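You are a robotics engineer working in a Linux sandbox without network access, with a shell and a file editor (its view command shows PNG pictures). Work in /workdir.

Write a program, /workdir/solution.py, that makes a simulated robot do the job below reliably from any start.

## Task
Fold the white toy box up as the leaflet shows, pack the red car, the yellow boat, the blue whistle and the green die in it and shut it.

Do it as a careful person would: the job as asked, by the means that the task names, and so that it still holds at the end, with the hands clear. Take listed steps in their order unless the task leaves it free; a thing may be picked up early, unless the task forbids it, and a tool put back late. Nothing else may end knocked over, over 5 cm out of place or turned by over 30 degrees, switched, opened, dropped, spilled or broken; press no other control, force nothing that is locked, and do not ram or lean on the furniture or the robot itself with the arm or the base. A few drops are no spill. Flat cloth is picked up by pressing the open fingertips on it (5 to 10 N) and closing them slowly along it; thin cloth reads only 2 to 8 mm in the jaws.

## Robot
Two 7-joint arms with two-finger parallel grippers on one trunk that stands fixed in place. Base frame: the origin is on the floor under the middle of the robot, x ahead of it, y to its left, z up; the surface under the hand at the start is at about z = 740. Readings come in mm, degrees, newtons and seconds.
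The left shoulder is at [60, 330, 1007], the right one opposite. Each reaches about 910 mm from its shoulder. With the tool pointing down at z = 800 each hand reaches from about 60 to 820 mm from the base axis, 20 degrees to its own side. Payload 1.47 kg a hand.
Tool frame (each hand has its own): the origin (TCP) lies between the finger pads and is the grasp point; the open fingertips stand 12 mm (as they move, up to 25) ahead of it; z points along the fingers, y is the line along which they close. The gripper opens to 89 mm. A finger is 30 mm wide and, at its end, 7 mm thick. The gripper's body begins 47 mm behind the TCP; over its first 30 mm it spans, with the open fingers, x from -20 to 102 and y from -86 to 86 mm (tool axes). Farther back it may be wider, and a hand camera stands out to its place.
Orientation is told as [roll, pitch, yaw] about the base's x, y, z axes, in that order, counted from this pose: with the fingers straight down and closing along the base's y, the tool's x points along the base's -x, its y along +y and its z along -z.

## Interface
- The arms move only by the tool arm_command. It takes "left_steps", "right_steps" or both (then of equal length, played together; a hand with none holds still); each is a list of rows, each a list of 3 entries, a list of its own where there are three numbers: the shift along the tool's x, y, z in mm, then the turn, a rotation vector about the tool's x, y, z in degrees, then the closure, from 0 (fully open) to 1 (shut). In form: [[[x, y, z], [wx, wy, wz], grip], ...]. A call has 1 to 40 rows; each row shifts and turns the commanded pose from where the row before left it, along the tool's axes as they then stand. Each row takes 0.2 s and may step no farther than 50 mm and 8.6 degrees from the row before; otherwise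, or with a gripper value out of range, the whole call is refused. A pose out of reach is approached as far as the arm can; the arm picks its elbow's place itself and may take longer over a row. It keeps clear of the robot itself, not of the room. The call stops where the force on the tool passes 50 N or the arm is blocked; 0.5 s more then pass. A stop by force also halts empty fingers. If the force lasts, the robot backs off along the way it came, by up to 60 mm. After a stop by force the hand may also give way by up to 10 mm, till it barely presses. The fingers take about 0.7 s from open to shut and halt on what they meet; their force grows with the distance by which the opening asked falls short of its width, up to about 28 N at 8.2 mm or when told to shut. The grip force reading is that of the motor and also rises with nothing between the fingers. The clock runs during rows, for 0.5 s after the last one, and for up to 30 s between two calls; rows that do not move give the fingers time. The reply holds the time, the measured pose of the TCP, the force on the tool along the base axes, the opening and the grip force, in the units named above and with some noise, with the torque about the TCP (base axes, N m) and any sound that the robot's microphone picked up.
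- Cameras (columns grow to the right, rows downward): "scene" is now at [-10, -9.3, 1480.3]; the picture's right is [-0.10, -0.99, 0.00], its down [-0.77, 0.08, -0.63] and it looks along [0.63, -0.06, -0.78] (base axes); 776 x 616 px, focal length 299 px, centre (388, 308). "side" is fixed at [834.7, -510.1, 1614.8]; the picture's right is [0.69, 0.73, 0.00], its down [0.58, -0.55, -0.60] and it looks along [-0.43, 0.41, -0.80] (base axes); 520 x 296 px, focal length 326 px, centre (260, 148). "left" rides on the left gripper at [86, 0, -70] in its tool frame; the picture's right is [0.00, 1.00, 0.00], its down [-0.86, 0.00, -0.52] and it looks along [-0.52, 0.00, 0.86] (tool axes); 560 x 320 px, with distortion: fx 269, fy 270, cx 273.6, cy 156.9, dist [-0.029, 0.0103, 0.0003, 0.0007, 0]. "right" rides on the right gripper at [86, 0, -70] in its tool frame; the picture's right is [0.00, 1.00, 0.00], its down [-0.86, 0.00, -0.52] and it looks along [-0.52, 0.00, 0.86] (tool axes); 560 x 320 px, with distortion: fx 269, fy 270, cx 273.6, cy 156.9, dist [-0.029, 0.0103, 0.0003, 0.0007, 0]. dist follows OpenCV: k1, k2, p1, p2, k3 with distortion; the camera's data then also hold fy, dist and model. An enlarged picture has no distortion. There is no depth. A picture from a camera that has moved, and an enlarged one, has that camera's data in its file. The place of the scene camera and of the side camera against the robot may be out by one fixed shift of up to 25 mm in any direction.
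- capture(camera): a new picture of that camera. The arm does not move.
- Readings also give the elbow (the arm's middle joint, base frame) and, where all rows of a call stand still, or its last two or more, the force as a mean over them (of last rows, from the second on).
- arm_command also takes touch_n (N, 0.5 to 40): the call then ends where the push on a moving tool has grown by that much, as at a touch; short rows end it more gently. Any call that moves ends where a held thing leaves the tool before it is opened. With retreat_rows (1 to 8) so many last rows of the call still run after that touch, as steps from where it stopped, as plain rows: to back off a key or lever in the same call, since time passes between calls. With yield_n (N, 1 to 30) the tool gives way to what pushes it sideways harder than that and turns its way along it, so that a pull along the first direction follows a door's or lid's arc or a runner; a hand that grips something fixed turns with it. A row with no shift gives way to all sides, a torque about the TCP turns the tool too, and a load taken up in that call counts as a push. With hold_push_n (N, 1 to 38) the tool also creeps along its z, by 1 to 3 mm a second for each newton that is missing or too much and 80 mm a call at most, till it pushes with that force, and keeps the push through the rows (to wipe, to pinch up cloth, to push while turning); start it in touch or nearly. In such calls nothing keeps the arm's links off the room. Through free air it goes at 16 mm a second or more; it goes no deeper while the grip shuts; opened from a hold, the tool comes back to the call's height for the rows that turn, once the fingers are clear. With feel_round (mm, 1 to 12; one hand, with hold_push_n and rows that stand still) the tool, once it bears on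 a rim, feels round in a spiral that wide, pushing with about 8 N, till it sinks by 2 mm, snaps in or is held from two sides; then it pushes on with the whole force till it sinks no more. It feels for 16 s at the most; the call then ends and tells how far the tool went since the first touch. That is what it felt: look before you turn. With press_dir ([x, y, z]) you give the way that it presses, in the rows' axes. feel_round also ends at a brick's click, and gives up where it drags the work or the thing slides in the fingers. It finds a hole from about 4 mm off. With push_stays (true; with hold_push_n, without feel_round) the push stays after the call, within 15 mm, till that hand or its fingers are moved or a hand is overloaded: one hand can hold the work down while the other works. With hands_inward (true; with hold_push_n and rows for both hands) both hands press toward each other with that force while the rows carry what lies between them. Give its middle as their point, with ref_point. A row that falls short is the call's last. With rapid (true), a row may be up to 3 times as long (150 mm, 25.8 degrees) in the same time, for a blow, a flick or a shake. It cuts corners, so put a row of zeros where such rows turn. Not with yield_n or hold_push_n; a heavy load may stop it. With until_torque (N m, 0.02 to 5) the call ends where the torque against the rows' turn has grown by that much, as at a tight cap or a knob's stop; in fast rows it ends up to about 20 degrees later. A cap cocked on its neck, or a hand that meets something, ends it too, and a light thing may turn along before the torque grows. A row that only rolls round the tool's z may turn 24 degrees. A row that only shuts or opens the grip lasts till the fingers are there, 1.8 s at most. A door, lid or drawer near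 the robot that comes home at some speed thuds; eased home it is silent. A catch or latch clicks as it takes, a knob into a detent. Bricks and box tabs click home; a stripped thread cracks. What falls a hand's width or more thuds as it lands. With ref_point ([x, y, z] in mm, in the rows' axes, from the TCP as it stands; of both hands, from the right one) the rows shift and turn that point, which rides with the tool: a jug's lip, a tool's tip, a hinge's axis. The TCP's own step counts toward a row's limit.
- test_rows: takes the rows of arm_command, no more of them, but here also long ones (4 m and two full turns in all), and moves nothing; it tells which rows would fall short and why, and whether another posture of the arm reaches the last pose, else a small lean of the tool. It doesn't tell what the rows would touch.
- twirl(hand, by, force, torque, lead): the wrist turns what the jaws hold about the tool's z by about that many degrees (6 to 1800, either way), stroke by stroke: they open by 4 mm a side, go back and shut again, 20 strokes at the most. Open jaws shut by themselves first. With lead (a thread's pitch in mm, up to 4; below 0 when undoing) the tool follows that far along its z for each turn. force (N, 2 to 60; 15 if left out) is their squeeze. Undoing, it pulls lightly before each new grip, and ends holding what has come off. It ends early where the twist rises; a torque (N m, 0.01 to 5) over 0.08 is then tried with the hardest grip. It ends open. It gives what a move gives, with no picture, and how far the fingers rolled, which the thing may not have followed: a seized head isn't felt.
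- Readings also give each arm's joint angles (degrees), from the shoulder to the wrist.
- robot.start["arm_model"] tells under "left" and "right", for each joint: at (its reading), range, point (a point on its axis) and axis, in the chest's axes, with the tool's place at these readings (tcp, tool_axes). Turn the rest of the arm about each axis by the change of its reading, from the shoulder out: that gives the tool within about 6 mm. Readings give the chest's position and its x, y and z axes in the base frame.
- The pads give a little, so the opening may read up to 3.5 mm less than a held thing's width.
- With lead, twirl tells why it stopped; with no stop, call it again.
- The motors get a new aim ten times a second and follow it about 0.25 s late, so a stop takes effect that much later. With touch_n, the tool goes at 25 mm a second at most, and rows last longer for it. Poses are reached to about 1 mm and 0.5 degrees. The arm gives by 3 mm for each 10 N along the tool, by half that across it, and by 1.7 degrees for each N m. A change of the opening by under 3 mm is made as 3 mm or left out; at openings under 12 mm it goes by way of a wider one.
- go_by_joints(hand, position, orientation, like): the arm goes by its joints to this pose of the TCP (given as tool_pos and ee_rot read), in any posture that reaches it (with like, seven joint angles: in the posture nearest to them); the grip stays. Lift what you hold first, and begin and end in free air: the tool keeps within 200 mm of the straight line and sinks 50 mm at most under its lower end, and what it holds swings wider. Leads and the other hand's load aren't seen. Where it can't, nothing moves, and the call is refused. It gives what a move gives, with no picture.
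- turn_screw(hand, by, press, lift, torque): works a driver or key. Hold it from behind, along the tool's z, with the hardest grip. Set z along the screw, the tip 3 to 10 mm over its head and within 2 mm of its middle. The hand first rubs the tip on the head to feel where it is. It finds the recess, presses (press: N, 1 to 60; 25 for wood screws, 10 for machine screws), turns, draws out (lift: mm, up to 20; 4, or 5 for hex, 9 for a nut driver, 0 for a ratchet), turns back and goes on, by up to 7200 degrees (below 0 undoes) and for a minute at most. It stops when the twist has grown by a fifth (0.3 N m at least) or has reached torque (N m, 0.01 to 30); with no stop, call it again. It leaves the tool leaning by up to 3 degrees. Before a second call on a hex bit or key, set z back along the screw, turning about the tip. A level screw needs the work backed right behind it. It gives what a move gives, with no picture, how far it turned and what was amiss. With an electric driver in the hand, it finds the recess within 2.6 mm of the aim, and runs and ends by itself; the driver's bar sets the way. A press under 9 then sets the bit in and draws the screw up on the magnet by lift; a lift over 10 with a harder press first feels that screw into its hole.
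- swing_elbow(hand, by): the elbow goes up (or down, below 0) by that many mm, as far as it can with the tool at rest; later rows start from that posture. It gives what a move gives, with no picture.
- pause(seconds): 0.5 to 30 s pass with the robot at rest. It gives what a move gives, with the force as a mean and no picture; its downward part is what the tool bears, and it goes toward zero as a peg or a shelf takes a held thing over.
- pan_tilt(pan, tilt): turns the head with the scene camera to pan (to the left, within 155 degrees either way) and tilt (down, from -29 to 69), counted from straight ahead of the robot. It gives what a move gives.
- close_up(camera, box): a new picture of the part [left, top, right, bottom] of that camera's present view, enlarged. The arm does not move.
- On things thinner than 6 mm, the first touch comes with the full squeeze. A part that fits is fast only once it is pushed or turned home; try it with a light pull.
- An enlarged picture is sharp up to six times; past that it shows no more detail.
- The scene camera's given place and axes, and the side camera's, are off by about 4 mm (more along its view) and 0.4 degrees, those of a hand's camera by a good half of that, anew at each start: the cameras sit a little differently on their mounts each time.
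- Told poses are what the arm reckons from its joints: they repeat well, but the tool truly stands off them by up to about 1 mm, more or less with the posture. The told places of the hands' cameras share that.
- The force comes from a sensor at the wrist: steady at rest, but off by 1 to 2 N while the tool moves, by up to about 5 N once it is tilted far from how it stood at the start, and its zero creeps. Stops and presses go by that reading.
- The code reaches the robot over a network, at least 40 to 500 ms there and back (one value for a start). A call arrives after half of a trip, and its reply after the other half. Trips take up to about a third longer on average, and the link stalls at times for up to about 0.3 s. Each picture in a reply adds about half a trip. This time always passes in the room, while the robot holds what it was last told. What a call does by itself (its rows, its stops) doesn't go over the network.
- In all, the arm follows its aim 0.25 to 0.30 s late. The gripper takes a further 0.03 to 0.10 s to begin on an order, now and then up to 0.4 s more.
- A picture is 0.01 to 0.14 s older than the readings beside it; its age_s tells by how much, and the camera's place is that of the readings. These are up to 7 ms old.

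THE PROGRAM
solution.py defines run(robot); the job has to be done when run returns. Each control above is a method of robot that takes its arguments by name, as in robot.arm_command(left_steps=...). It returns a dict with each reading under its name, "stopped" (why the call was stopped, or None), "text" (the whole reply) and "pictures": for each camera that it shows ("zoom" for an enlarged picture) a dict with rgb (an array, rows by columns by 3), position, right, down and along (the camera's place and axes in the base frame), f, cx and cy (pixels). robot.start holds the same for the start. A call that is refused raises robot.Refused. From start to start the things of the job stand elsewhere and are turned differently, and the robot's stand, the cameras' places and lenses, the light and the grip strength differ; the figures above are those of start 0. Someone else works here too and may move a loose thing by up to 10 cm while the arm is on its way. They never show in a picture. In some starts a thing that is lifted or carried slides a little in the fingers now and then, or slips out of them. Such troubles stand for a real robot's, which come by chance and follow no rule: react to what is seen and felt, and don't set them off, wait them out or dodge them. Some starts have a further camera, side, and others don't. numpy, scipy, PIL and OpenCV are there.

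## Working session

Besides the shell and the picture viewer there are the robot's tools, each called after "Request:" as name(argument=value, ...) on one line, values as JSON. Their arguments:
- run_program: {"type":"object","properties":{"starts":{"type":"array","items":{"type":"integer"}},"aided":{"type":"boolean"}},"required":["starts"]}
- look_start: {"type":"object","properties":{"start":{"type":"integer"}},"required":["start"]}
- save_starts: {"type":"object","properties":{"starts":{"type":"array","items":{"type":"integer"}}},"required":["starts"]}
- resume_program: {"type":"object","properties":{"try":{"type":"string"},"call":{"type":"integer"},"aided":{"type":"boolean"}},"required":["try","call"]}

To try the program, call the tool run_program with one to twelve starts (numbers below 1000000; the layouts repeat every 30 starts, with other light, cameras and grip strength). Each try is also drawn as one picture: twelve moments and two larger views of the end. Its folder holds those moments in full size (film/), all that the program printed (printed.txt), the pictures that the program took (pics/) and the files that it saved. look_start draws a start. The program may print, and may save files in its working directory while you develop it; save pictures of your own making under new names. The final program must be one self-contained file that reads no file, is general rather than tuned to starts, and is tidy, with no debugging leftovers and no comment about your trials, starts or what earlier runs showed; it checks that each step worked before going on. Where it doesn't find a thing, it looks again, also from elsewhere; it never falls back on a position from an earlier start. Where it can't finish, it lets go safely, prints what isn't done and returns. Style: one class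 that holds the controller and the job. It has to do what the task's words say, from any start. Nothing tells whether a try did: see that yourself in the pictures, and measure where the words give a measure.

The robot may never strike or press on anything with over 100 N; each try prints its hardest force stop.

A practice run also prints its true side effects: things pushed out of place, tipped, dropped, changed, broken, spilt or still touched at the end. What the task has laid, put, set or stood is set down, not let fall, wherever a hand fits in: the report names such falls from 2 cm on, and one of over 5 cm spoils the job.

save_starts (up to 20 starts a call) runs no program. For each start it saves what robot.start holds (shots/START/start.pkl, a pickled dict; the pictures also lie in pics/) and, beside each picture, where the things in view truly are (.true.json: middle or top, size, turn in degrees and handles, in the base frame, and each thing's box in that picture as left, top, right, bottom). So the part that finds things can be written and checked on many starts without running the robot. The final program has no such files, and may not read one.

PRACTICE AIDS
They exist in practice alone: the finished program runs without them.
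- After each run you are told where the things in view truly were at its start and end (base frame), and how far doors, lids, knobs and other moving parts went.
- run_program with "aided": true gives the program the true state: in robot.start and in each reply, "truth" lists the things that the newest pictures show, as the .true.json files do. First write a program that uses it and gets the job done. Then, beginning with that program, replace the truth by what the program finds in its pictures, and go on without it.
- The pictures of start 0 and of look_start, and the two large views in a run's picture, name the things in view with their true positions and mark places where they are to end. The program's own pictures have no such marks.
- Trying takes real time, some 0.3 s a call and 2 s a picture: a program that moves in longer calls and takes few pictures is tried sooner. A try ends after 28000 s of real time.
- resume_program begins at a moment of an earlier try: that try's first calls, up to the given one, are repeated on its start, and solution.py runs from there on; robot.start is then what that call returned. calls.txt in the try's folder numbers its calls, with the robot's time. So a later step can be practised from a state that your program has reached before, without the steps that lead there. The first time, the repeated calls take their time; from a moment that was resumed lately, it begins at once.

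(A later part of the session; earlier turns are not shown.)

```bash
cd /workdir; sed -n 420,800p dev/job.py
```

```text
    def search(self, picture, model, yaws):
        """The place and yaw at which the box, as now folded, best matches the white in the picture."""
        grid = self.ground((-150, -750), (1250, 750), 4.0)
        white = sample(picture["white"], project(picture, grid))
        white = np.clip(white / np.percentile(white, 97), 0, 1)
        white[self.behind_arms(picture, grid)] = 0.3
        middle, best = np.array([model["x"], model["y"]]), (-np.inf, model)
        for yaw in yaws:
            shape = self.silhouette({**model, "yaw": yaw}, picture["position"], self.ground(middle - 340, middle + 340, 4.0))
            outer, inner = cv2.dilate(shape, np.ones((7, 7))) - shape, shape - cv2.erode(shape, np.ones((7, 7)))
            scores = cv2.matchTemplate(white, (inner / inner.sum() - outer / outer.sum()).astype(np.float32), cv2.TM_CCORR)
            _, score, _, (column, row) = cv2.minMaxLoc(scores)
            if score > best[0]:
                best = score, {**model, "x": grid[row, column, 0] + 340, "y": grid[row, column, 1] + 340, "yaw": yaw}
        return best[1]

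    def prepared(self, picture, camera):
        """A picture with its camera's data as arrays, the known mount error taken out and a whiteness channel."""
        rgb = picture["rgb"].astype(np.float32)
        picture = {**picture, **{k: np.array(picture[k], float) for k in ("position", "right", "down", "along")}}
        picture.update(camera=camera, white=cv2.GaussianBlur(2 * rgb[..., 2] - rgb[..., 0], (0, 0), 0.7))
        return remounted(picture, self.mount) if camera == "scene" else picture

    def capture(self, camera):
        return self.prepared(self.call("capture", camera=camera)["pictures"][camera], camera)

    def close_up(self, points):
        """An enlarged scene picture that holds these points."""
        size = np.array(self.overview["rgb"].shape[1::-1])
        pixels = project(self.overview, points)
        half = size * np.clip((np.ptp(pixels, axis=0) / size).max() / 2, 1 / 12, 1 / 2)
        middle = np.clip((pixels.min(0) + pixels.max(0)) / 2, half, size - half)
        reply = self.call("close_up", camera="scene", box=np.r_[middle - half, middle + half].round().astype(int).tolist())
        return self.prepared(reply["pictures"]["zoom"], "scene")

    def corners(self, model):
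        return np.vstack([np.array(outline) @ frame[:3, :2].T + frame[:3, 3]
                          for frame, (_, outline) in zip(self.panel_frames(model), PANELS.values())])

    def box_top(self):
        return max(self.corners(self.box)[:, 2].max(), self.table + 55)

    def set_box(self, model):
        """`along` points from the front wall to the lid; `across` away from the robot."""
        self.box = model
        self.centre = np.array([model["x"], model["y"], self.table])
        self.along = np.array([cos(model["yaw"]), sin(model["yaw"]), 0.0])
        self.across = np.cross(self.along, UP) * np.sign(self.along[1])
        self.front_hand, self.lid_hand = HANDS if self.along[1] < 0 else HANDS[::-1]

    def at(self, a, b, z=0.0):
        return self.centre + a * self.across + b * self.along + z * UP

    def outward(self, hand):
        return self.along if hand == self.lid_hand else -self.along

    def box_picture(self, model):
        corners = self.corners(model)
        return self.close_up(np.vstack([corners + [45, 45, 0], corners - [45, 45, 0], corners + 90 * UP]))

    def follow(self, picture, model, moved):
        """The model fitted to the picture; the `moved` panels may stand at any angle."""
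        if moved:
            model = self.fit(picture, model, POSE, spans=(8, 4, 3))
        for name in moved:
            angles = np.arange(-4.0, 125, 3)
            merits = [self.support(picture, {**model, name: angle}, family(name)) - 0.002 * abs(angle - model[name]) for angle in angles]
            model = {**model, name: angles[np.argmax(merits)]}
        free = {name: 6.0 if name in moved else 1.5 for name in PANELS if name in moved or model[name] > 15}
        return self.fit(picture, model, {**POSE, **free}, spans=(4, 3, 2, 2) if moved else (10, 7, 4, 3, 2, 2))

    def locate(self, *moved):
        """Find the box again; it is sought all over the table if it is not where it was."""
        model = self.box
        for attempt in range(3):
            picture = self.box_picture(model)
            model = self.follow(picture, model, moved)
            if self.support(picture, model) > 0.62:
                return self.set_box(model)
            if attempt == 1:
                for hand in HANDS:
                    self.withdraw(hand)
            whole = self.capture("scene")
            model = self.search(whole, self.box, self.box["yaw"] + np.arange(-45, 46, 3))
            model = self.fit(whole, model, POSE, spans=(16, 10, 7, 5))
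        raise Trouble("the box cannot be made out")

    # ------------------------------------------------------------ survey
    def survey(self):
        """Find the blank, feel the table's height and tie the scene camera to the arms."""
        for hand in HANDS:
            self.withdraw(hand)
        self.overview = self.capture("scene")
        model = self.search(self.overview, self.box, range(0, 360, 3))
        model = self.fit(self.overview, model, {**POSE, "dz": 20.0}, spans=(20, 14, 10, 7, 5))
        self.mount = {"dz": model.pop("dz")}
        self.overview = remounted(self.overview, self.mount)
        self.set_box(model)
        self.locate()
        self.feel_table()
        for _ in range(3):
            self.locate()
            before = self.centre
            views = [view for hand in HANDS for view in self.hand_views(hand)]
            self.locate()
            if len(views) > 1 and np.linalg.norm(self.centre - before) < 2:
                break
        else:
            raise Trouble("the hand cameras do not find the blank")
        self.set_box({**self.box, **{key: np.mean([model[key] for _, model in views]) for key in POSE}})
        picture = self.box_picture(self.box)
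        model = self.fit(picture, self.box, {"dx": 30.0, "dy": 30.0}, spans=(45, 35, 25, 16, 10))
        model = self.fit(picture, model, dict(zip(MOUNT, (15, 15, 15, 0.4, 0.4, 0.4))))
        self.mount = {key: self.mount.get(key, 0.0) + model[key] for key in MOUNT}
        self.overview = self.capture("scene")
        for picture in [self.overview] + [picture for picture, _ in views]:
            floor = np.array([[self.at(a, b, 2) for a in range(-70, 71, 10)] for b in range(-50, 110, 10)])
            colours = sample(picture["rgb"], project(picture, floor)).reshape(-1, 3)
            self.gains[picture["camera"]] = 1 / np.percentile(colours, 70, axis=0).astype(np.float32)
        self.edge = self.find_edge([picture for picture, _ in views])
        self.map_table()

    def feel_table(self):
        hand = self.nearest_hand(self.centre)
        self.travel(hand, self.at(-20, 20, 35), tool_frame([1, 0]), 0.0)
        if not self.shift(hand, -60 * UP, speed=25, touch_n=6):
            raise Trouble("the finger does not meet the blank")
        self.pressed[hand] = self.press(hand, 4)
        self.table = self.tip(hand)[2] - 1.6
        self.withdraw(hand)

    def hand_views(self, hand):
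        """Two looks at the blank from opposite sides, in whose mean the hand camera's own error cancels."""
        over = self.at(-50, 60, 200)
        reach = over[:2] - SHOULDER[hand][:2]
        over[:2] -= unit(reach) * max(np.linalg.norm(reach) - 600, 0)
        views = []
        for side in (-1, 1):
            self.travel(hand, over, tool_frame([0, side]), 0.0)
            self.wait(0.5)
            picture = self.capture(hand)
            model = self.fit(picture, self.box, POSE, spans=(45, 35, 25, 16, 10, 7))
            model = self.fit(picture, model, {**POSE, **dict(zip(MOUNT, (0.1, 0.1, 3, 0.25, 0.25, 0.01)))}, spans=(7, 5, 4, 3, 3))
            if self.support(picture, model) > 0.7:
                views.append((picture, model))
        self.withdraw(hand)
        return views if len(views) == 2 else []

    def colours(self, picture, grid):
        """Hue, saturation and brightness over the grid, with the card as white."""
        return cv2.cvtColor(sample(picture["rgb"], project(picture, grid)) * self.gains[picture["camera"]], cv2.COLOR_RGB2HSV)

    def table_colours(self, picture, grid):
        """The colours over the grid, the table's own colour, and where the blank lies."""
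        colours = self.colours(picture, grid)
        card = self.silhouette(self.box, picture["position"], grid)
        around = (cv2.dilate(card, np.ones((21, 21))) > card) & (colours[..., 2] > 0.1)
        return colours, np.median(colours[around], axis=0), cv2.dilate(card, np.ones((5, 5)))

    def find_edge(self, hand_pictures):
        """The x at which the table's colour begins."""
        grid = self.ground((50, self.centre[1] - 300), (self.centre[0] + 100, self.centre[1] + 300), 1.5)
        rise = 0
        for picture in hand_pictures:
            colours, table, card = self.table_colours(picture, grid)
            likeness = np.clip(1 - np.linalg.norm((colours - table) / [25, 0.4, 0.4 * table[2]], axis=-1), 0, 1)
            rise = rise + ((likeness[4:] - likeness[:-4]) * (1 - card[2:-2])).sum(1)
        return grid[np.argmax(np.convolve(rise, np.ones(3), "same")) + 2, 0, 0]

    def map_table(self):
        """Find the toys, and how far each spot of the table is from anything else."""
        self.grid = self.ground((100, -700), (1100, 700), 4.0)
        colours, table, card = self.table_colours(self.overview, self.grid)
        bare = (abs(colours - table)[..., :2] < [10, 0.18]).all(-1) & (colours[..., 2] > 0.5 * table[2])
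        free = cv2.medianBlur(bare.astype(np.uint8), 5) | card
        self.toy_ground = free.copy()
        for name in TOYS:
            free[np.linalg.norm(self.grid - self.find_toy(name)[0], axis=-1) < 48] = 1
        row = np.searchsorted(self.grid[:, 0, 0], self.edge + 16)
        free[:row] = free[row]
        blocked = cv2.morphologyEx(1 - free, cv2.MORPH_OPEN, np.ones((3, 3)))
        self.room = 4 * cv2.distanceTransform(1 - blocked, cv2.DIST_L2, 5)

    def on_map(self, layer, places):
        cells = np.clip((np.asarray(places)[..., :2] - self.grid[0, 0, :2]) / 4, 0, np.array(layer.shape) - 1).round().astype(int)
        return layer[cells[..., 0], cells[..., 1]]

    # ------------------------------------------------------------ toys
    def toy_blobs(self, picture, name, low, high, step):
        """Patches with a toy's colour, the likeliest first, as (misfit in size, middle, long axis)."""
        (length, width, height), (first, last), _ = TOYS[name]
        grid = self.ground(low, high, step, 0.6 * height)
        hue, saturation, value = cv2.split(self.colours(picture, grid))
        mask = ((hue - first) % 360 < last - first) & (saturation > (0.4 if first < 45 else 0.22)) & (value > 0.2)
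        mask = cv2.morphologyEx(cv2.medianBlur(mask.astype(np.uint8), 3), cv2.MORPH_CLOSE, np.ones((int(7 / step) | 1,) * 2))
        blobs = []
        for contour in cv2.findContours(mask, cv2.RETR_EXTERNAL, cv2.CHAIN_APPROX_NONE)[0]:
            _, sides, angle = cv2.minAreaRect(contour)
            moments = cv2.moments(contour)
            if moments["m00"] < 4:
                continue
            angle += 90 * (sides[1] > sides[0])
            middle = np.r_[grid[0, 0, :2] + step * np.array([moments["m01"], moments["m10"]]) / moments["m00"], self.table]
            axis, ray = np.array([sin(angle), cos(angle), 0.0]), middle - picture["position"]
            smear = 0.5 * height * abs(np.array([ray @ axis, ray @ np.cross(UP, axis)]) / ray[2])
            size = step * (np.sort(sides)[::-1] + 1)
            blobs.append((abs(np.log(size / (smear + [length, width]))).sum(), middle, axis))
        return sorted(blobs, key=lambda blob: blob[0])

    def sighting(self, picture, name, near, radius):
        """A toy's middle and long axis if the picture shows it within `radius` of a place."""
        blobs = self.toy_blobs(picture, name, near[:2] - radius, near[:2] + radius, 1.0)
        return blobs[0][1:] if blobs and blobs[0][0] < 0.65 else None

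    def find_toy(self, name):
        """Seek a toy with the scene camera and, if that fails, with the hand cameras."""
        low, high = (self.edge - 10, -650), (1000, 650)
        blobs = [blob for blob in self.toy_blobs(self.capture("scene"), name, low, high, 2.0) if blob[0] < 2]
        among_things = cv2.blur(1.0 - self.toy_ground, (31, 31))
        for _, middle, _ in sorted(blobs, key=lambda blob: blob[0] + 3 * self.on_map(among_things, blob[1]))[:2]:
            picture = self.close_up(middle + 70 * np.array([[1, 1, 0], [1, -1, 0], [-1, 1, 0], [-1, -1, 0]]))
            if found := self.sighting(picture, name, middle, 60):
                self.toys[name] = found
                return found
        for y in sorted((-300, -100, 100, 300), key=lambda y: abs(y - self.toys.get(name, [self.centre])[0][1])):
            over = np.array([self.edge + 280, y, self.table + 260])
            hand = self.nearest_hand(over)
            self.travel(hand, over, self.within_reach(hand, over, tool_frame([1, 0], [-1, 0, 0], 15)), 0.0)
            found = self.sighting(self.capture(hand), name, over, 300)
            self.withdraw(hand)
            if found:
                self.toys[name] = found
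                return found
        raise Trouble("the %s is not to be seen" % name)

    def grip_on(self, hand, name):
        """The fingertip place and frame that take a toy by its width, clear of what is round it."""
        (length, width, _), (middle, axis) = TOYS[name][0], self.toys[name]
        others = [place for other, (place, _) in self.toys.items() if other != name]

        def trouble(camera):
            jaw = np.cross(UP, camera)
            body = np.maximum(45 - self.on_map(self.room, middle + np.array([45 * jaw, -45 * jaw, 90 * camera])), 0).sum()
            fingers = sum(max(42 - np.linalg.norm(middle + side * 30 * jaw - place), 0) for place in others for side in (-1, 1))
            return body + fingers + 0.05 * abs(heading(camera)) + 100 * (abs(heading(camera)) > 130)

        camera = min((turn(UP, t) @ axis for t in range(0, 360, 90 if length == width else 180)), key=trouble)
        away = max((turn(UP, t)[:, 0] for t in range(90, 271, 15)), key=lambda way: self.on_map(self.room, middle + 50 * way))
        frame = tool_frame(camera, away, np.clip((100 - self.on_map(self.room, middle)) * 0.4, 0, 15))
        frame = self.within_reach(hand, middle + 60 * UP, frame)
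        return middle + UP * (3 + FINGER * abs(frame[2, 0]) + (width / 2 + 10) * abs(frame[2, 1])), frame

    def pick(self, name):
        """Take a toy up. Returns the hand that holds it."""
        opening = TOYS[name][0][1] + 24.0
        hand = self.nearest_hand(self.find_toy(name)[0])
        for _ in range(3):
            tip, frame = self.grip_on(hand, name)
            self.travel(hand, tip - 90 * frame[:, 2], self.within_reach(hand, tip - 90 * frame[:, 2], frame), opening)
            found = self.sighting(self.capture(hand), name, tip, 150)
            if not found:
                raise Trouble("the hand camera does not show the " + name)
            self.toys[name] = found
            if np.linalg.norm((found[0] - tip)[:2]) < 12:
                break
        tip, frame = self.grip_on(hand, name)
        self.move(hand, (tip - 60 * frame[:, 2], frame, opening), (tip - 28 * frame[:, 2], frame, opening), speed=120)
        if self.move(hand, (tip, frame, opening), speed=25, touch_n=7):
            raise Trouble("a finger met something beside the " + name)
        if self.jaws(hand, 0.0) < 10:
            raise Trouble("the fingers missed the " + name)
        return hand

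    def carry(self, hand, stops, height):
        """Carry a toy low by way of these places and set it down on the last."""
        tip, frame, _ = self.aimed(hand)
        level = self.table + height
        upright = min((tool_frame([0, side]) for side in (-1, 1) if side * stops[-1][1] < 250),
                      key=lambda goal: abs(self.split(hand, goal)[3] - self.split(hand, frame)[3]))
        tips = [np.r_[stop[:2], level] for stop in stops]
        way = [(tip - frame[:, 2] * (level - tip[2]) / -frame[2, 2], frame, 0.0)]
        way += [(stop, self.within_reach(hand, stop, upright), 0.0) for stop in tips]
        self.move(hand, *way, (stops[-1] + 22 * UP, way[-1][1], 0.0), speed=150)
        if self.state[hand + "_gripper_width"] < 10:
            raise Trouble("the toy slipped out")
        self.set_down(hand, stops[-1][2])

    def set_down(self, hand, surface):
        self.shift(hand, UP * (surface - 1 - self.aimed(hand)[0][2]), speed=20, touch_n=4)
        self.jaws(hand, self.state[hand + "_gripper_width"] + 12)
        self.shift(hand, 85 * UP)

    def clear_away(self, name, crowding):
        """Move a toy that lies in the blank's way to the nearest free spot."""
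        def attempt():
            hand = self.pick(name)
            spots, here = self.grid[::3, ::3].reshape(-1, 3), self.toys[name][0]
            lacks = [90 - self.on_map(crowding, spots), 95 - self.on_map(self.room, spots), self.edge + 70 - spots[:, 0],
                     abs(np.linalg.norm((spots - SHOULDER[hand])[:, :2], axis=1) - 480) - 200]
            lacks += [85 - np.linalg.norm(spots - place, axis=1) for other, (place, _) in self.toys.items() if other != name]
            self.carry(hand, [spots[np.argmin(np.linalg.norm(spots - here, axis=1) + 30 * np.maximum(lacks, 0).sum(0))]], 50)

        self.achieve("the %s is in the way" % name, attempt, lambda: self.on_map(crowding, self.find_toy(name)[0]) > 72, tries=6)

    def packed(self, name):
        offset = self.find_toy(name)[0] - self.centre
        return abs(offset @ self.across) < 70 and abs(offset @ self.along) < 58

    def pack(self, name):
        def attempt():
            self.locate()
            hand = self.pick(name)
            a, b = TOYS[name][2]
            offset = self.toys[name][0] - self.centre
            stops = []
            if offset @ self.along > 40:
                stops = [self.at(155, 10)] if offset @ self.across > 155 else [self.at(155, 290), self.at(155, 10)]
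                if offset @ self.across < 100 and offset @ self.along < 280:
                    stops.insert(0, self.at(offset @ self.across, 290))
            self.carry(hand, stops + [self.at(a, b, 1.6)], 72)

        self.achieve("the %s is not in the box" % name, attempt, lambda: self.packed(name), tries=6)

    # ------------------------------------------------------------ making room
    def work_place(self):
        """Where to fold: square to the robot, clear of the leaflet, the near wing well on or off the table."""
        y = -50 * np.sign(self.along[1])

        def cost(x):
            far_side = [(x + 138, y + b * np.sign(self.along[1])) for b in range(-140, 261, 20)]
            depth = x - self.edge
            return abs(x - 500) + 10 * max(95 - self.on_map(self.room, far_side).min(), 0) + 1000 * (depth < 96 or 116 < depth < 148)

        return {"x": min(np.arange(self.edge, self.edge + 300, 2), key=cost), "y": y, "yaw": 90 * np.sign(self.along[1])}

    def slide_way(self, goal):
        """The box's poses on the way to the goal."""
        change = {key: goal[key] - self.box[key] for key in POSE}
        change["yaw"] = (change["yaw"] + 180) % 360 - 180
        return [{**self.box, **{key: self.box[key] + change[key] * share for key in POSE}} for share in np.linspace(0, 1, 9)]

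    def make_room(self, goal):
        swept = np.bitwise_or.reduce([self.silhouette(model, 1e5 * UP, self.grid) for model in self.slide_way(goal)])
        crowding = 4 * cv2.distanceTransform(1 - swept, cv2.DIST_L2, 5)
        for name in TOYS:
            self.clear_away(name, crowding)

    def slide_box(self, tolerance=6):
        """Take the box by its near side wall and slide it to the work place."""
        goal = self.work_place()

        def attempt():
            self.make_room(goal)
            self.locate()
            hand, lean = self.front_hand, -4.0
            tip, frame = self.at(-86 - 20 * sin(lean), 0, 21), tool_frame(self.outward(hand), -self.across, lean)
            self.travel(hand, tip, frame, 36.0)
            self.pinch(hand)
            way = []
            for model in self.slide_way(goal)[1:]:
                spin = turn(UP, model["yaw"] - self.box["yaw"])
                way.append(([model["x"], model["y"], self.table] + spin @ (tip - self.centre), spin @ frame, 0.0))
            self.move(hand, *way, speed=60)
            self.jaws(hand, 36.0)
            self.set_box(model)

        def done():
            self.locate()
            return np.linalg.norm(self.centre[:2] - [goal["x"], goal["y"]]) < tolerance and abs(self.along[0]) < 0.007 * tolerance

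        self.achieve("the blank is not at the work place", attempt, done)

    # ------------------------------------------------------------ steps and their checks
    def recover(self, hand):
        """After a mishap: set down or release what is between the fingers and rise."""
        if hand in self.pressed:
            return self.let_up(hand)
        self.settle(hand)
        opening = self.state[hand + "_gripper_width"]
        if self.width[hand] < 1 and opening > 12:
            self.set_down(hand, self.table)
```

```bash
cd /workdir; sed -n 800,1198p dev/job.py
```

```text
            self.set_down(hand, self.table)
        elif self.tip(hand)[2] < self.table + 150:
            self.jaws(hand, max(opening, 12.0))
            self.shift(hand, -60 * self.aim[hand][1][:, 2], speed=80, loose=60)

    def let_go(self):
        for hand in sorted(HANDS, key=lambda hand: hand in self.pressed):
            for action in (self.recover, self.withdraw):
                try:
                    action(hand)
                except Trouble as trouble:
                    print("While letting go:", trouble)

    def achieve(self, shortfall, attempt, done, tries=4):
        """Repeat an attempt till the look that follows it shows the step done."""
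        for _ in range(tries):
            if done():
                return
            try:
                attempt()
            except Trouble as trouble:
                print("Trying again:", trouble)
                self.let_go()
            for hand in sorted(HANDS, key=lambda hand: hand in self.pressed):
                self.withdraw(hand)
        if not done():
            raise Trouble(shortfall)

    def crease(self, least, attempt, *names):
        """Fold till these panels stand at the `least` angle or more."""
        def done():
            self.locate(*names)
            return min(self.box[name] for name in names) >= least

        self.achieve("the %s will not stay up" % " or ".join(names), attempt, done)

    # ------------------------------------------------------------ folding moves
    def yielding(self, hand, place):
        """The shift of the aim that adds one newton of downward push, and no sideways one."""
        arm = place - SHOULDER[hand]
        reach = np.linalg.norm(arm[:2])
        return -UP * 0.15 + 1.5e-6 * reach * (arm[2] * np.r_[arm[:2], 0] / reach - reach * UP)

    def press(self, hand, newtons):
        """Press straight down from just above a surface; returns the shift of the aim."""
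        idle, tip = self.force(hand)[2], self.aimed(hand)[0]
        step = self.yielding(hand, tip)
        self.move(hand, (tip - 3 * UP, *self.aimed(hand)[1:]),
                  (tip - 3 * UP + step * newtons, *self.aimed(hand)[1:]), speed=30, loose=45)
        for _ in range(2):
            missing = newtons - (self.force(hand)[2] - idle)
            if abs(missing) > 2 + 0.05 * newtons:
                self.shift(hand, step * np.clip(missing, -12, 12), speed=30, loose=45)
        return self.aimed(hand)[0] - tip

    def hold_down(self, hand, a, b, lean=25.0, newtons=36.0):
        """Pin the box with a fingertip, and see that it still lies where it was seen."""
        for _ in range(3):
            before, tip = self.centre, self.at(a, b, 5 + 7 * sin(lean))
            self.travel(hand, tip, self.within_reach(hand, tip, tool_frame(self.across, self.outward(hand), lean)), 0.0)
            self.pressed[hand] = self.press(hand, newtons)
            self.locate()
            if hand in self.pressed and np.linalg.norm(self.centre - before) < 8:
                return
            self.withdraw(hand)
        raise Trouble("the box does not lie still")

    def pinch(self, hand):
        if self.jaws(hand, 0.0) < 0.8:
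            raise Trouble("the fingers missed the card")

    def let_up(self, hand):
        tip, frame, width = self.aimed(hand)
        tip = tip - self.pressed.pop(hand)
        self.move(hand, (tip, frame, width), (tip + 15 * UP, frame, width), speed=60, loose=40)
        self.settle(hand)

    def lift_edge(self, hand, edge, inward, length, frame):
        """Push on the free edge of a lying panel and rise with it, so that it buckles up to about 43 degrees."""
        start = edge - inward * (FINGER + 4) + 3 * UP
        for _ in range(4):
            self.travel(hand, start, frame, 0.0)
            idle = self.force(hand)
            self.press(hand, 3)
            self.push(hand, inward, PRY, [np.zeros(3)] * 9)
            if self.ride_up(hand, inward, length, idle):
                return
            self.settle(hand)
            self.move(hand, (np.r_[start[:2], self.tip(hand)[2] + 4] - inward * 3, frame, 0.0), speed=80)
        raise Trouble("a panel keeps slipping off the finger")

    def ride_up(self, hand, inward, length, idle):
        """Follow the arc of a panel's edge with a steady push. False if the edge slips off."""
        ground = self.tip(hand)[2]
        while True:
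            force, height = self.force(hand) - idle, max(self.tip(hand)[2] - ground, 0)
            if height > 0.62 * length:
                return -force @ inward > 1.5
            if -force @ inward < 2:
                return False
            heights = height + (np.linspace(0, min(9, 0.68 * length - height), 5) if height > 1 else np.array([0, 2.5]))
            runs = np.sqrt(length ** 2 - height ** 2) - np.sqrt(length ** 2 - heights ** 2)
            firmer = np.clip(0.3 * (PRY * (1 - height / length) + force @ inward), -1.5, 1.5) + (0.2 * force[2] * inward[0] if height <= 1 else 0)
            tip, frame, width = self.aimed(hand)
            self.move(hand, *[(tip + (z - height) * UP + (run + firmer) * inward, frame, width)
                              for z, run in zip(heights[1:], runs[1:])], speed=30, loose=40)

    def pry(self, hand, crease, inward, length, camera):
        """Raise a flat panel past upright. Returns the felt crease."""
        frame = tool_frame(camera)
        self.lift_edge(hand, crease - inward * length, inward, length, frame)
        tip = self.tip(hand)
        angle = np.degrees(np.arcsin(min((tip[2] - self.table) / length, 1)))
        hinge = np.r_[(tip + inward * (FINGER + length * cos(angle)))[:2], self.table]
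        self.move(hand, *[(hinge - inward * (FINGER + length * cos(t)) + UP * (length * sin(t) - 4), frame, 0.0)
                          for t in (58, 70, 82, 94, 104)], speed=50, loose=15)
        self.move(hand, (hinge - inward * (0.45 * length + FINGER) + UP * (length - 8), frame, 0.0),
                  (hinge - inward * (length + FINGER) + UP * 0.65 * length, frame, 0.0), speed=100, loose=15)
        self.settle(hand)
        return hinge

    def overfold(self, hand, hinge, inward, length, camera, angle, seconds):
        """Sweep a raised panel over to `angle` and hold it there, so that it stays upright."""
        frame = tool_frame(camera)
        radius = length - 12

        def touching(t, r):
            return hinge - inward * (r * cos(t) + sin(t) + FINGER) + UP * (1 + r * sin(t) - cos(t)), frame, 0.0

        start = (hinge - inward * (length + FINGER) + UP * 0.35 * length, frame, 0.0)
        arc = [(hinge - inward * (FINGER + 7) + UP * (radius - 12), frame, 0.0), touching(115, radius - 7)]
        arc += [touching(t, radius) for t in np.linspace(132, angle, 3)]
        self.move(hand, start, *arc, speed=60, loose=15)
        self.wait(seconds)
        self.move(hand, *arc[-2::-1], start, speed=80)

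    def fold_panel(self, hand, name, crease, inward, length, camera, angle, seconds=8):
        if self.box[name] < 55:
            crease = self.pry(hand, crease, inward, length, camera)
        else:
            self.travel(hand, crease - inward * (length + FINGER) + UP * 0.65 * length, tool_frame(camera), 0.0)
            angle += 5
        self.overfold(hand, crease, inward, length, camera, angle, seconds)
        self.box[name] = 88.0

    def fold_side(self, side):
        name, sign = side + " side", SIDES[side]

        def attempt():
            holder = self.nearest_hand(self.centre) if side == "near" else self.lid_hand
            worker, end = HANDS[holder == "left"], self.outward(holder) @ self.along
            if -8 < self.at(sign * 138.3, -20 * end)[0] - self.edge < 15 and self.box[name] < 55:
                self.hold_down(holder, 0, 50, lean=0, newtons=10)
                self.push(holder, -UP, 10, [np.array([-4.0, 0, 0])] * 9)
                self.pressed[holder] = np.zeros(3)
                return self.set_box({**self.box, "x": self.box["x"] - 26})
            self.hold_down(holder, -sign * 50, 40 * end)
            self.fold_panel(worker, name, self.at(sign * 86, -20 * end), -sign * self.across, 52.3, self.across, 152)

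        self.crease(82, attempt, name)

    def fold_ear(self, hand, side, end, angle):
        """Sweep an ear in about its upright crease and hold it there."""
        frame = tool_frame(self.across)

        def touching(t):
            a, b = 86 - 38 * sin(t) + 16 * cos(t), 69.7 + 38 * cos(t) + 16 * sin(t)
            return self.at(side * a, end * b, 14), frame, 0.0

        self.travel(hand, *touching(-34))
        self.move(hand, *[touching(t) for t in np.linspace(0, angle, 11)], speed=70)
        self.wait(8)
        self.move(hand, *[touching(t) for t in (125, 105, 85, 62)], speed=100)
        self.shift(hand, 60 * UP)

    def fold_ears(self, which, end):
        holder, worker = (self.front_hand, self.lid_hand)[::end]
        ears = {"%s %s ear" % (side, which): sign for side, sign in SIDES.items()}

        def attempt():
            self.hold_down(holder, 0, -end * 45, lean=20, newtons=12)
            for name, sign in ears.items():
                if self.box[name] < 86:
                    self.fold_ear(worker, sign, end, 153 if self.box[name] < 55 else 160)
                    self.box[name] = 90.0

        self.crease(85, attempt, *ears)

    def front_point(self, out, z):
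        return self.at(0, -72 - out, z)

    def raise_front(self):
        """Stand the inner wall up, pinch it and carry it over the front crease, which raises the front wall."""
        hand = self.front_hand
        self.fold_panel(hand, "inner wall", self.front_point(54, 0), self.along, 54, -self.along, 140, 2)
        frame = tool_frame(self.across)
        self.travel(hand, self.front_point(58, 26), frame, 44.0)
        self.move(hand, (self.front_point(55, 26), frame, 0.0), speed=60)
        self.move(hand, *[(self.front_point(55 * cos(t), 23 + 55.5 * sin(t)), frame, 0.0) for t in range(10, 91, 10)], speed=40, loose=15)
        self.wait(5)
        self.move(hand, *[(self.front_point(55 * cos(t), 23 + 55.5 * sin(t)), frame, 0.0) for t in (80, 70, 60)], speed=60, loose=15)
        self.jaws(hand, 40.0)
        self.shift(hand, 45 * UP)

    def roll_over(self):
        hand = self.front_hand

        def straddle(out, z, lean, width):
            frame = tool_frame(self.across, -self.along, lean)
            gap = frame[:, 1] * np.sign(frame[:, 1] @ -self.along)
            return self.front_point(out, z) + 20 * self.across + gap * width / 2, frame, width

        self.travel(hand, *straddle(75, 72, 0, 40), height=115)
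        self.move(hand, *[straddle(*p) for p in [(10, 72, 15, 40), (-15, 68, 25, 40), (-30, 60, 25, 37), (-32, 52, 22, 37)]], speed=40)
        for p in [(-31.5, 45, 16, 37), (-31, 38, 10, 33.5), (-30, 30, 5, 33.5), (-28, 22, 0, 30), (-24, 17, 0, 26)]:
            self.move(hand, straddle(*p), speed=40, loose=25)
        self.withdraw(self.lid_hand)
        for p in [(-18, 15, 0, 20), (-10, 16, 0, 14)]:
            self.move(hand, straddle(*p), speed=30, loose=25)

    def lock_front(self):
        """With the double wall between the fingers, press on its top with the palm till the tabs click home."""
        hand = self.front_hand
        frame = tool_frame(self.across, -self.across, 45)
        self.move(hand, (self.at(25, -69.5, 32), frame, 14.0), speed=50)
        self.move(hand, (self.at(25, -69.5, 21), frame, 14.0), speed=30, loose=15)
        for width, newtons in [(5, 12), (5, 36), (9, 38), (16, 4), (0, 4), (4, 20), (7, 38), (10, 38)]:
            self.width[hand] = width
            self.push(hand, -UP, newtons, [np.zeros(3)] * 14)
            if self.clicks >= 2:
                break
        self.width[hand] = 22.0
        self.push(hand, -UP, 30, [np.zeros(3)] * 8)
        self.shift(hand, 50 * UP, loose=40)

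    def fold_front(self):
        walls = ("front wall", "wall top", "inner wall")
        self.clicks = 0

        def attempt():
            self.hold_down(self.lid_hand, 0, 48)
            if self.box["front wall"] < 35:
                self.raise_front()
            self.box.update(zip(walls, (52.0, 50.0, 50.0)))
            self.roll_over()
            self.box.update(dict.fromkeys(family("floor")[1:], 89.5))
            self.lock_front()

        def done():
            self.locate(*() if self.clicks >= 2 else walls)
            return self.clicks >= 2

        self.achieve("the front wall's tabs have not clicked into their slots", attempt, done)

    def swing_tray(self, *angles):
        """Take the tray by its near wall and turn it about the back crease through these angles."""
        hand = self.lid_hand

        def swung(t, width, back=0.0):
            spin = turn(np.cross(UP, self.along), t)
            frame = spin @ tool_frame(-self.along, -self.along, 25)
            return self.at(-86, 72, 0.8) + spin @ (UP * 27 - self.along * 82) - back * frame[:, 2], frame, width

        now = self.box["floor"]
        self.travel(hand, *swung(now, 30.0, 55))
        self.move(hand, swung(now, 30.0), speed=80)
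        self.pinch(hand)
        for angle in angles:
            self.move(hand, *[swung(t, 0.0) for t in np.linspace(now, angle, int(abs(angle - now) / 8) + 2)[1:]], speed=50, loose=15)
            now = angle
            self.tuck_elbow(hand)
            if angle >= 90:
                self.wait(12)
        self.jaws(hand, 24.0)
        self.move(hand, swung(now, 24.0, 60))

    def fold_back(self):
        """Fold the back crease. The tray is the part that rises, so the lid's flaps stay on the table to be pried up."""
        self.slide_box(10)

        def attempt():
            self.swing_tray(50, 60, 70, 80, 91, 42)
            self.box.update({"floor": 44.0, "back wall": 0.0})

        def done():
            self.locate("floor", "back wall")
            return self.box["floor"] > 30 and self.box["back wall"] < 4

        self.achieve("the back crease does not stay folded", attempt, done)

    def fold_wing(self, side):
        name, sign = side + " wing", SIDES[side]

        def attempt():
            self.hold_down(self.front_hand, -sign * 45, 168, lean=20)
            self.fold_panel(self.lid_hand, name, self.at(sign * 82.5, 212), -sign * self.across, 45, self.across, 148)

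        self.crease(84, attempt, name)

    def fold_flap(self):
        def attempt():
            self.hold_down(self.front_hand, 0, 164, lean=20)
            self.fold_panel(self.lid_hand, "flap", self.at(0, 261.1), -self.along, 44.4, self.along, 150)

        self.crease(84, attempt, "flap")

    def stand_tray(self):
        """Lower the tray onto the table, which raises the lid."""
        def attempt():
            self.swing_tray(0)
            self.box.update({"back wall": self.box["floor"] - 5, "floor": 0.0})

        def done():
            self.locate("floor", "back wall")
            return self.box["floor"] < 5

        self.achieve("the tray does not stand on the table", attempt, done)

    def pushing_lid(self, t, radius=112.0):
        """Pose of the finger behind the lid when that has swung t degrees from flat; 180 is shut."""
        lean = min(20.0, (180 - t) / 2)
        frame = tool_frame(self.along, self.along, lean)
        out, normal = self.along * cos(t) + UP * sin(t), self.along * sin(t) - UP * cos(t)
        hinge = self.at(0, 72, 0.8) + 52.1 * (out if t < 90 else UP)
        if t < 70:
            corner = hinge + 137 * out + (137 - radius) * frame[:, 2]
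        else:
            corner = hinge + radius * out
        return corner + 0.8 * normal + FINGER * frame[:, 0] - 20 * self.across, frame, 0.0

    def shut_lid(self):
        """Swing the lid over while a fingertip on the front wall holds the box and guides the flap in; then press it home."""
        worker, holder = self.lid_hand, self.front_hand
        frame = tool_frame(-self.along, -self.along, 20)
        self.travel(holder, self.at(20, -64, 59) + FINGER * frame[:, 0], frame, 0.0)
        self.pressed[holder] = self.press(holder, 20)
        tip, frame, width = self.pushing_lid(20)
        self.travel(worker, tip + 25 * self.along, frame, width)
        self.move(worker, *[self.pushing_lid(t) for t in [*range(20, 141, 15), *range(146, 171, 6)]], speed=70)
        self.box.update({"back wall": 88.0, "lid": 88.0})
        self.withdraw(holder)
        self.move(worker, *[self.pushing_lid(t) for t in (174, 177, 180)], speed=30)
        self.shift(worker, 30 * UP)
        self.press_lid()

    def press_lid(self):
        hand = self.lid_hand
        self.travel(hand, self.at(0, -52, 72), tool_frame(self.across), 0.0)
        self.move(hand, (self.at(0, -52, 47), tool_frame(self.across), 0.0), speed=20)
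        self.wait(25)
        self.shift(hand, 25 * UP, speed=20)

    def shut(self):
        def attempt():
            self.press_lid() if self.lid_gap() < 15 else self.shut_lid()

        def done():
            self.locate("back wall", "lid")
            return self.lid_gap() < 4

        self.achieve("the lid is not shut", attempt, done)

    def lid_gap(self):
        """How far the lid's front edge stands above the front wall."""
        if self.box["back wall"] < 75:
            return np.inf
        return 52.1 * (sin(self.box["back wall"]) - 1) + 137 * sin(self.box["back wall"] + self.box["lid"])

    # ------------------------------------------------------------ the job
    def place_blank(self):
        self.make_room(self.work_place())
        self.fold_side("near")
        self.slide_box()

    def steps(self):
        return [("find the blank and the toys", self.survey),
                ("fold up the near side", self.place_blank),
                ("fold up the far side", lambda: self.fold_side("far")),
                ("fold in the front ears", lambda: self.fold_ears("front", -1)),
                ("fold in the back ears", lambda: self.fold_ears("back", 1)),
                ("fold and lock the front wall", self.fold_front),
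                ("fold up the back wall and lid", self.fold_back),
                ("fold the lid's flap", self.fold_flap),
                *[("fold the %s wing" % side, lambda side=side: self.fold_wing(side)) for side in SIDES],
                ("stand the box on its floor", self.stand_tray),
                *[("pack the " + name, lambda name=name: self.pack(name)) for name in TOYS],
                ("shut the lid", self.shut)]

    def run(self):
        steps, setbacks = self.steps(), 0
        while steps and setbacks < 3:
            try:
                steps[0][1]()
                steps.pop(0)
            except Trouble as trouble:
                print("Could not %s: %s" % (steps[0][0], trouble))
                setbacks += 1
                self.let_go()
        print("Not done: " + "; ".join(name for name, _ in steps) if steps else "The box is folded, packed and shut.")
```

```bash
cd /workdir; cat dev/aid.py; cat mk2.sh mk3.sh sum.sh show.sh last.sh
```

```text
np.set_printoptions(precision=1, suppress=True, linewidth=220)
SHORT={'right side':'Rs','left side':'Ls','front wall':'fw','wall top':'top','inner wall':'in','back wall':'bw','lid':'lid','lid flap':'flap','left lid wing':'Lw','right lid wing':'Rw','left front ear':'Lfe','right front ear':'Rfe','left back ear':'Lbe','right back ear':'Rbe'}
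MINE={'floor':'tilt','front wall':'fw','wall top':'top','inner wall':'in','back wall':'bw','lid':'lid','flap':'flap','near side':'ns','far side':'fs','near front ear':'nfe','far front ear':'ffe','near back ear':'nbe','far back ear':'fbe','near wing':'nw','far wing':'fw_'}
KEEP=('table','mount','gains','toys','box','edge','clicks','aim','width','pressed')
import pickle,base64,zlib,os
class Aid(Job):
    """dev: the job with a log; the truth is only printed, never used"""
    def __init__(s,robot):
        s.T={}; s.n=0; s.shown={}; s.sup=0
        super().__init__(robot); s.note(robot.start)
    def note(s,r):
        for t in r.get('truth') or []: s.T[t['name'].replace('white toy box ','')]=t
    def call(s,control,**a):
        r=super().call(control,**a); s.n+=1; s.note(r)
        extra=[(k[:40],str(r[k])[:120]) for k in r if k not in ('stopped','text','truth','pictures','clock','chest position','chest axes','head pan, tilt') and not k.startswith(('left_','right_')) and 'joints allow' not in k and not k.startswith('stop')]
        hs=[h for h in HANDS if h+'_steps' in a or a.get('hand')==h]
        txt=''
        for h in hs:
            t=s.tip(h)
            if hasattr(s,'centre'): t=np.array([(t-s.centre)@v for v in (s.across,s.along,UP)])
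            txt+=' %s%s w%.1f e%.0f'%(h[0],t,s.state[h+'_gripper_width'],abs(s.state[h+'_elbow'][1]))
        ch={SHORT[k]:t['now'] for k,t in s.T.items() if 'now' in t and abs(t['now']-s.shown.get(k,0))>.9}
        for k,t in s.T.items():
            if 'now' in t and SHORT[k] in ch: s.shown[k]=t['now']
        b=s.T.get('white toy box'); bt=''
        if b and (b['centre'],b['yaw'],b['tilt'])!=s.shown.get('box'): s.shown['box']=(b['centre'],b['yaw'],b['tilt']); bt='box%s %.0f/%.0f'%(np.array(b['centre']).astype(int),b['yaw'],b['tilt'])
        if control not in('capture','close_up') or ch or bt:
            print('%d %.0fs%s%s L%s R%s'%(s.n,s.state['clock'],'' if control=='arm_command' else ' '+control,txt,s.force('left').round().astype(int),s.force('right').round().astype(int)),' '.join('%s=%.0f'%kv for kv in ch.items()),bt,(r.get('stopped') or '')[:70],extra or '')
        return r
    def angles(s):
        print('ANGLES',' '.join('%s=%.1f'%(SHORT[k],s.T[k]['now']) for k in SHORT if k in s.T))
    def support(s,picture,model,panels=PANELS):
        v=super().support(picture,model,panels)
        if panels is PANELS:
            b=s.T.get('white toy box'); err=''
            if b and model['floor']<5: err='err%s'%np.array([model['x']-b['centre'][0],model['y']-b['centre'][1],(model['yaw']-90-b['yaw']+180)%360-180])
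            print('  SEE %d %s %.2f'%(s.n,picture['camera'],v),np.array([model[k] for k in POSE]),err,' '.join('%s=%.0f'%(MINE[k],model[k]) for k in PANELS if abs(model[k])>2))
            im=picture['rgb'].copy(); e=s.edges(picture,model,1.5)
            for q,w in zip(e['pixel'],e['strength']): cv2.circle(im,tuple(((q-.5)*16).astype(int)),24,(0,200,0) if w>.5 else (255,0,0),-1,cv2.LINE_AA,4)
            cv2.imwrite('fit%03d.jpg'%s.n,im[:,:,::-1])
        return v
    def sighting(s,picture,name,near,radius):
        bl=s.toy_blobs(picture,name,near[:2]-radius,near[:2]+radius,1.0); t=s.T.get(name)
        if bl: print('  TOY %d %s %s misfit %s'%(s.n,picture['camera'],name,' '.join('%.2f'%b[0] for b in bl[:2])),bl[0][1][:2],'' if not t else 'err%s'%np.r_[bl[0][1][:2]-t['centre'][:2],(heading(bl[0][2])-t['yaw']+90)%180-90])
        else: print('  TOY none',name)
        return super().sighting(picture,name,near,radius)
    def save(s,i):
        d={k:v for k,v in s.__dict__.items() if k not in('robot','state','T','shown','n','span') and not k.startswith('rim')}
        d['overview']={k:(v*0 if k in('rgb','white') else v) for k,v in s.overview.items()}
        d['grid']=None; d['room']=s.room.clip(0,250).astype(np.uint8)
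        open('state%02d.txt'%i,'w').write(base64.b64encode(zlib.compress(pickle.dumps(d))).decode())
    def load(s,text):
        s.__dict__.update(pickle.loads(zlib.decompress(base64.b64decode(text)))); s.grid=s.ground((100,-700),(1100,700),4.0); s.room=s.room.astype(np.float32)
    def steps(s):
        def wrap(i,name,step):
            def go():
                print('STEP %d at call %d, %.0fs: %s'%(i,s.n,s.state['clock'],name),flush=True); step(); s.save(i+1)
                if i==0:
                    print('  table %.1f edge %.0f mount'%(s.table,s.edge),np.array([s.mount[k] for k in MOUNT]),'goal',s.work_place())
                    cv2.imwrite('room.png',s.room.clip(0,255).astype(np.uint8)[::-1,::-1])
            return name,go
        return [wrap(i,*st) for i,st in enumerate(super().steps()) if s.span[0]<=i<=s.span[1]]
    def play(s,first=0,last=99):
        s.span=(first,last); s.run()


def staged(robot,body):
    """dev: log to a file so that the reply stays short"""
    import contextlib,traceback
    with open('log.txt','w') as f, contextlib.redirect_stdout(f):
        j=Aid(robot)
        try: body(j)
        except Exception:
            print(traceback.format_exc()[-700:])
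            try: j.box_picture(j.box)
            except Exception: pass
        j.angles()
    print(''.join(open('log.txt').readlines()[-2:]))
def run(robot): staged(robot,body)
#!/bin/bash
cat /workdir/dev/job.py /workdir/dev/aid.py - > /workdir/solution.py
python3 -m py_compile /workdir/solution.py
#!/bin/bash
# mk3.sh runs/DIR NN  <<body : like mk2.sh, with the saved state of step NN as STATE
( cat /workdir/dev/job.py /workdir/dev/aid.py; echo "STATE='$(cat /workdir/$1/state$2.txt)'"; cat - ) > /workdir/solution.py
python3 -m py_compile /workdir/solution.py
#!/bin/bash
# sum.sh RUNDIR-PREFIX: mishaps, with the step and log line at which they came
for d in /workdir/runs/$1*; do echo "== $(basename $d)"; awk '/^STEP/{st=$2} /^[0-9]+ /{n=$1} /Trying|Could not|While let|Not done|Error|  table |The box is/{print "s" st " c" n ": " $0}' $d/log.txt | cut -c1-${2:-150}; done
#!/bin/bash
# show.sh RUNDIR from to: the log between two calls
awk -v a=$2 -v b=$3 '/^[0-9]+ /{n=$1} n>=a && n<=b' /workdir/runs/$1/log.txt | sed 's/ L\[[-01 ]*\]//; s/ R\[[-01 ]*\]//; s/\[(.*times; it has.*//; s/  */ /g; s/stopped in row/stop/' | cut -c1-${4:-140}
#!/bin/bash
# last.sh [from] [to]: printed output of the newest run
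d=$(ls -d /workdir/runs/* | tail -1); date +%T; echo $d; sed -n "${1:-1},${2:-400}p" $d/log.txt | cut -c1-230
```

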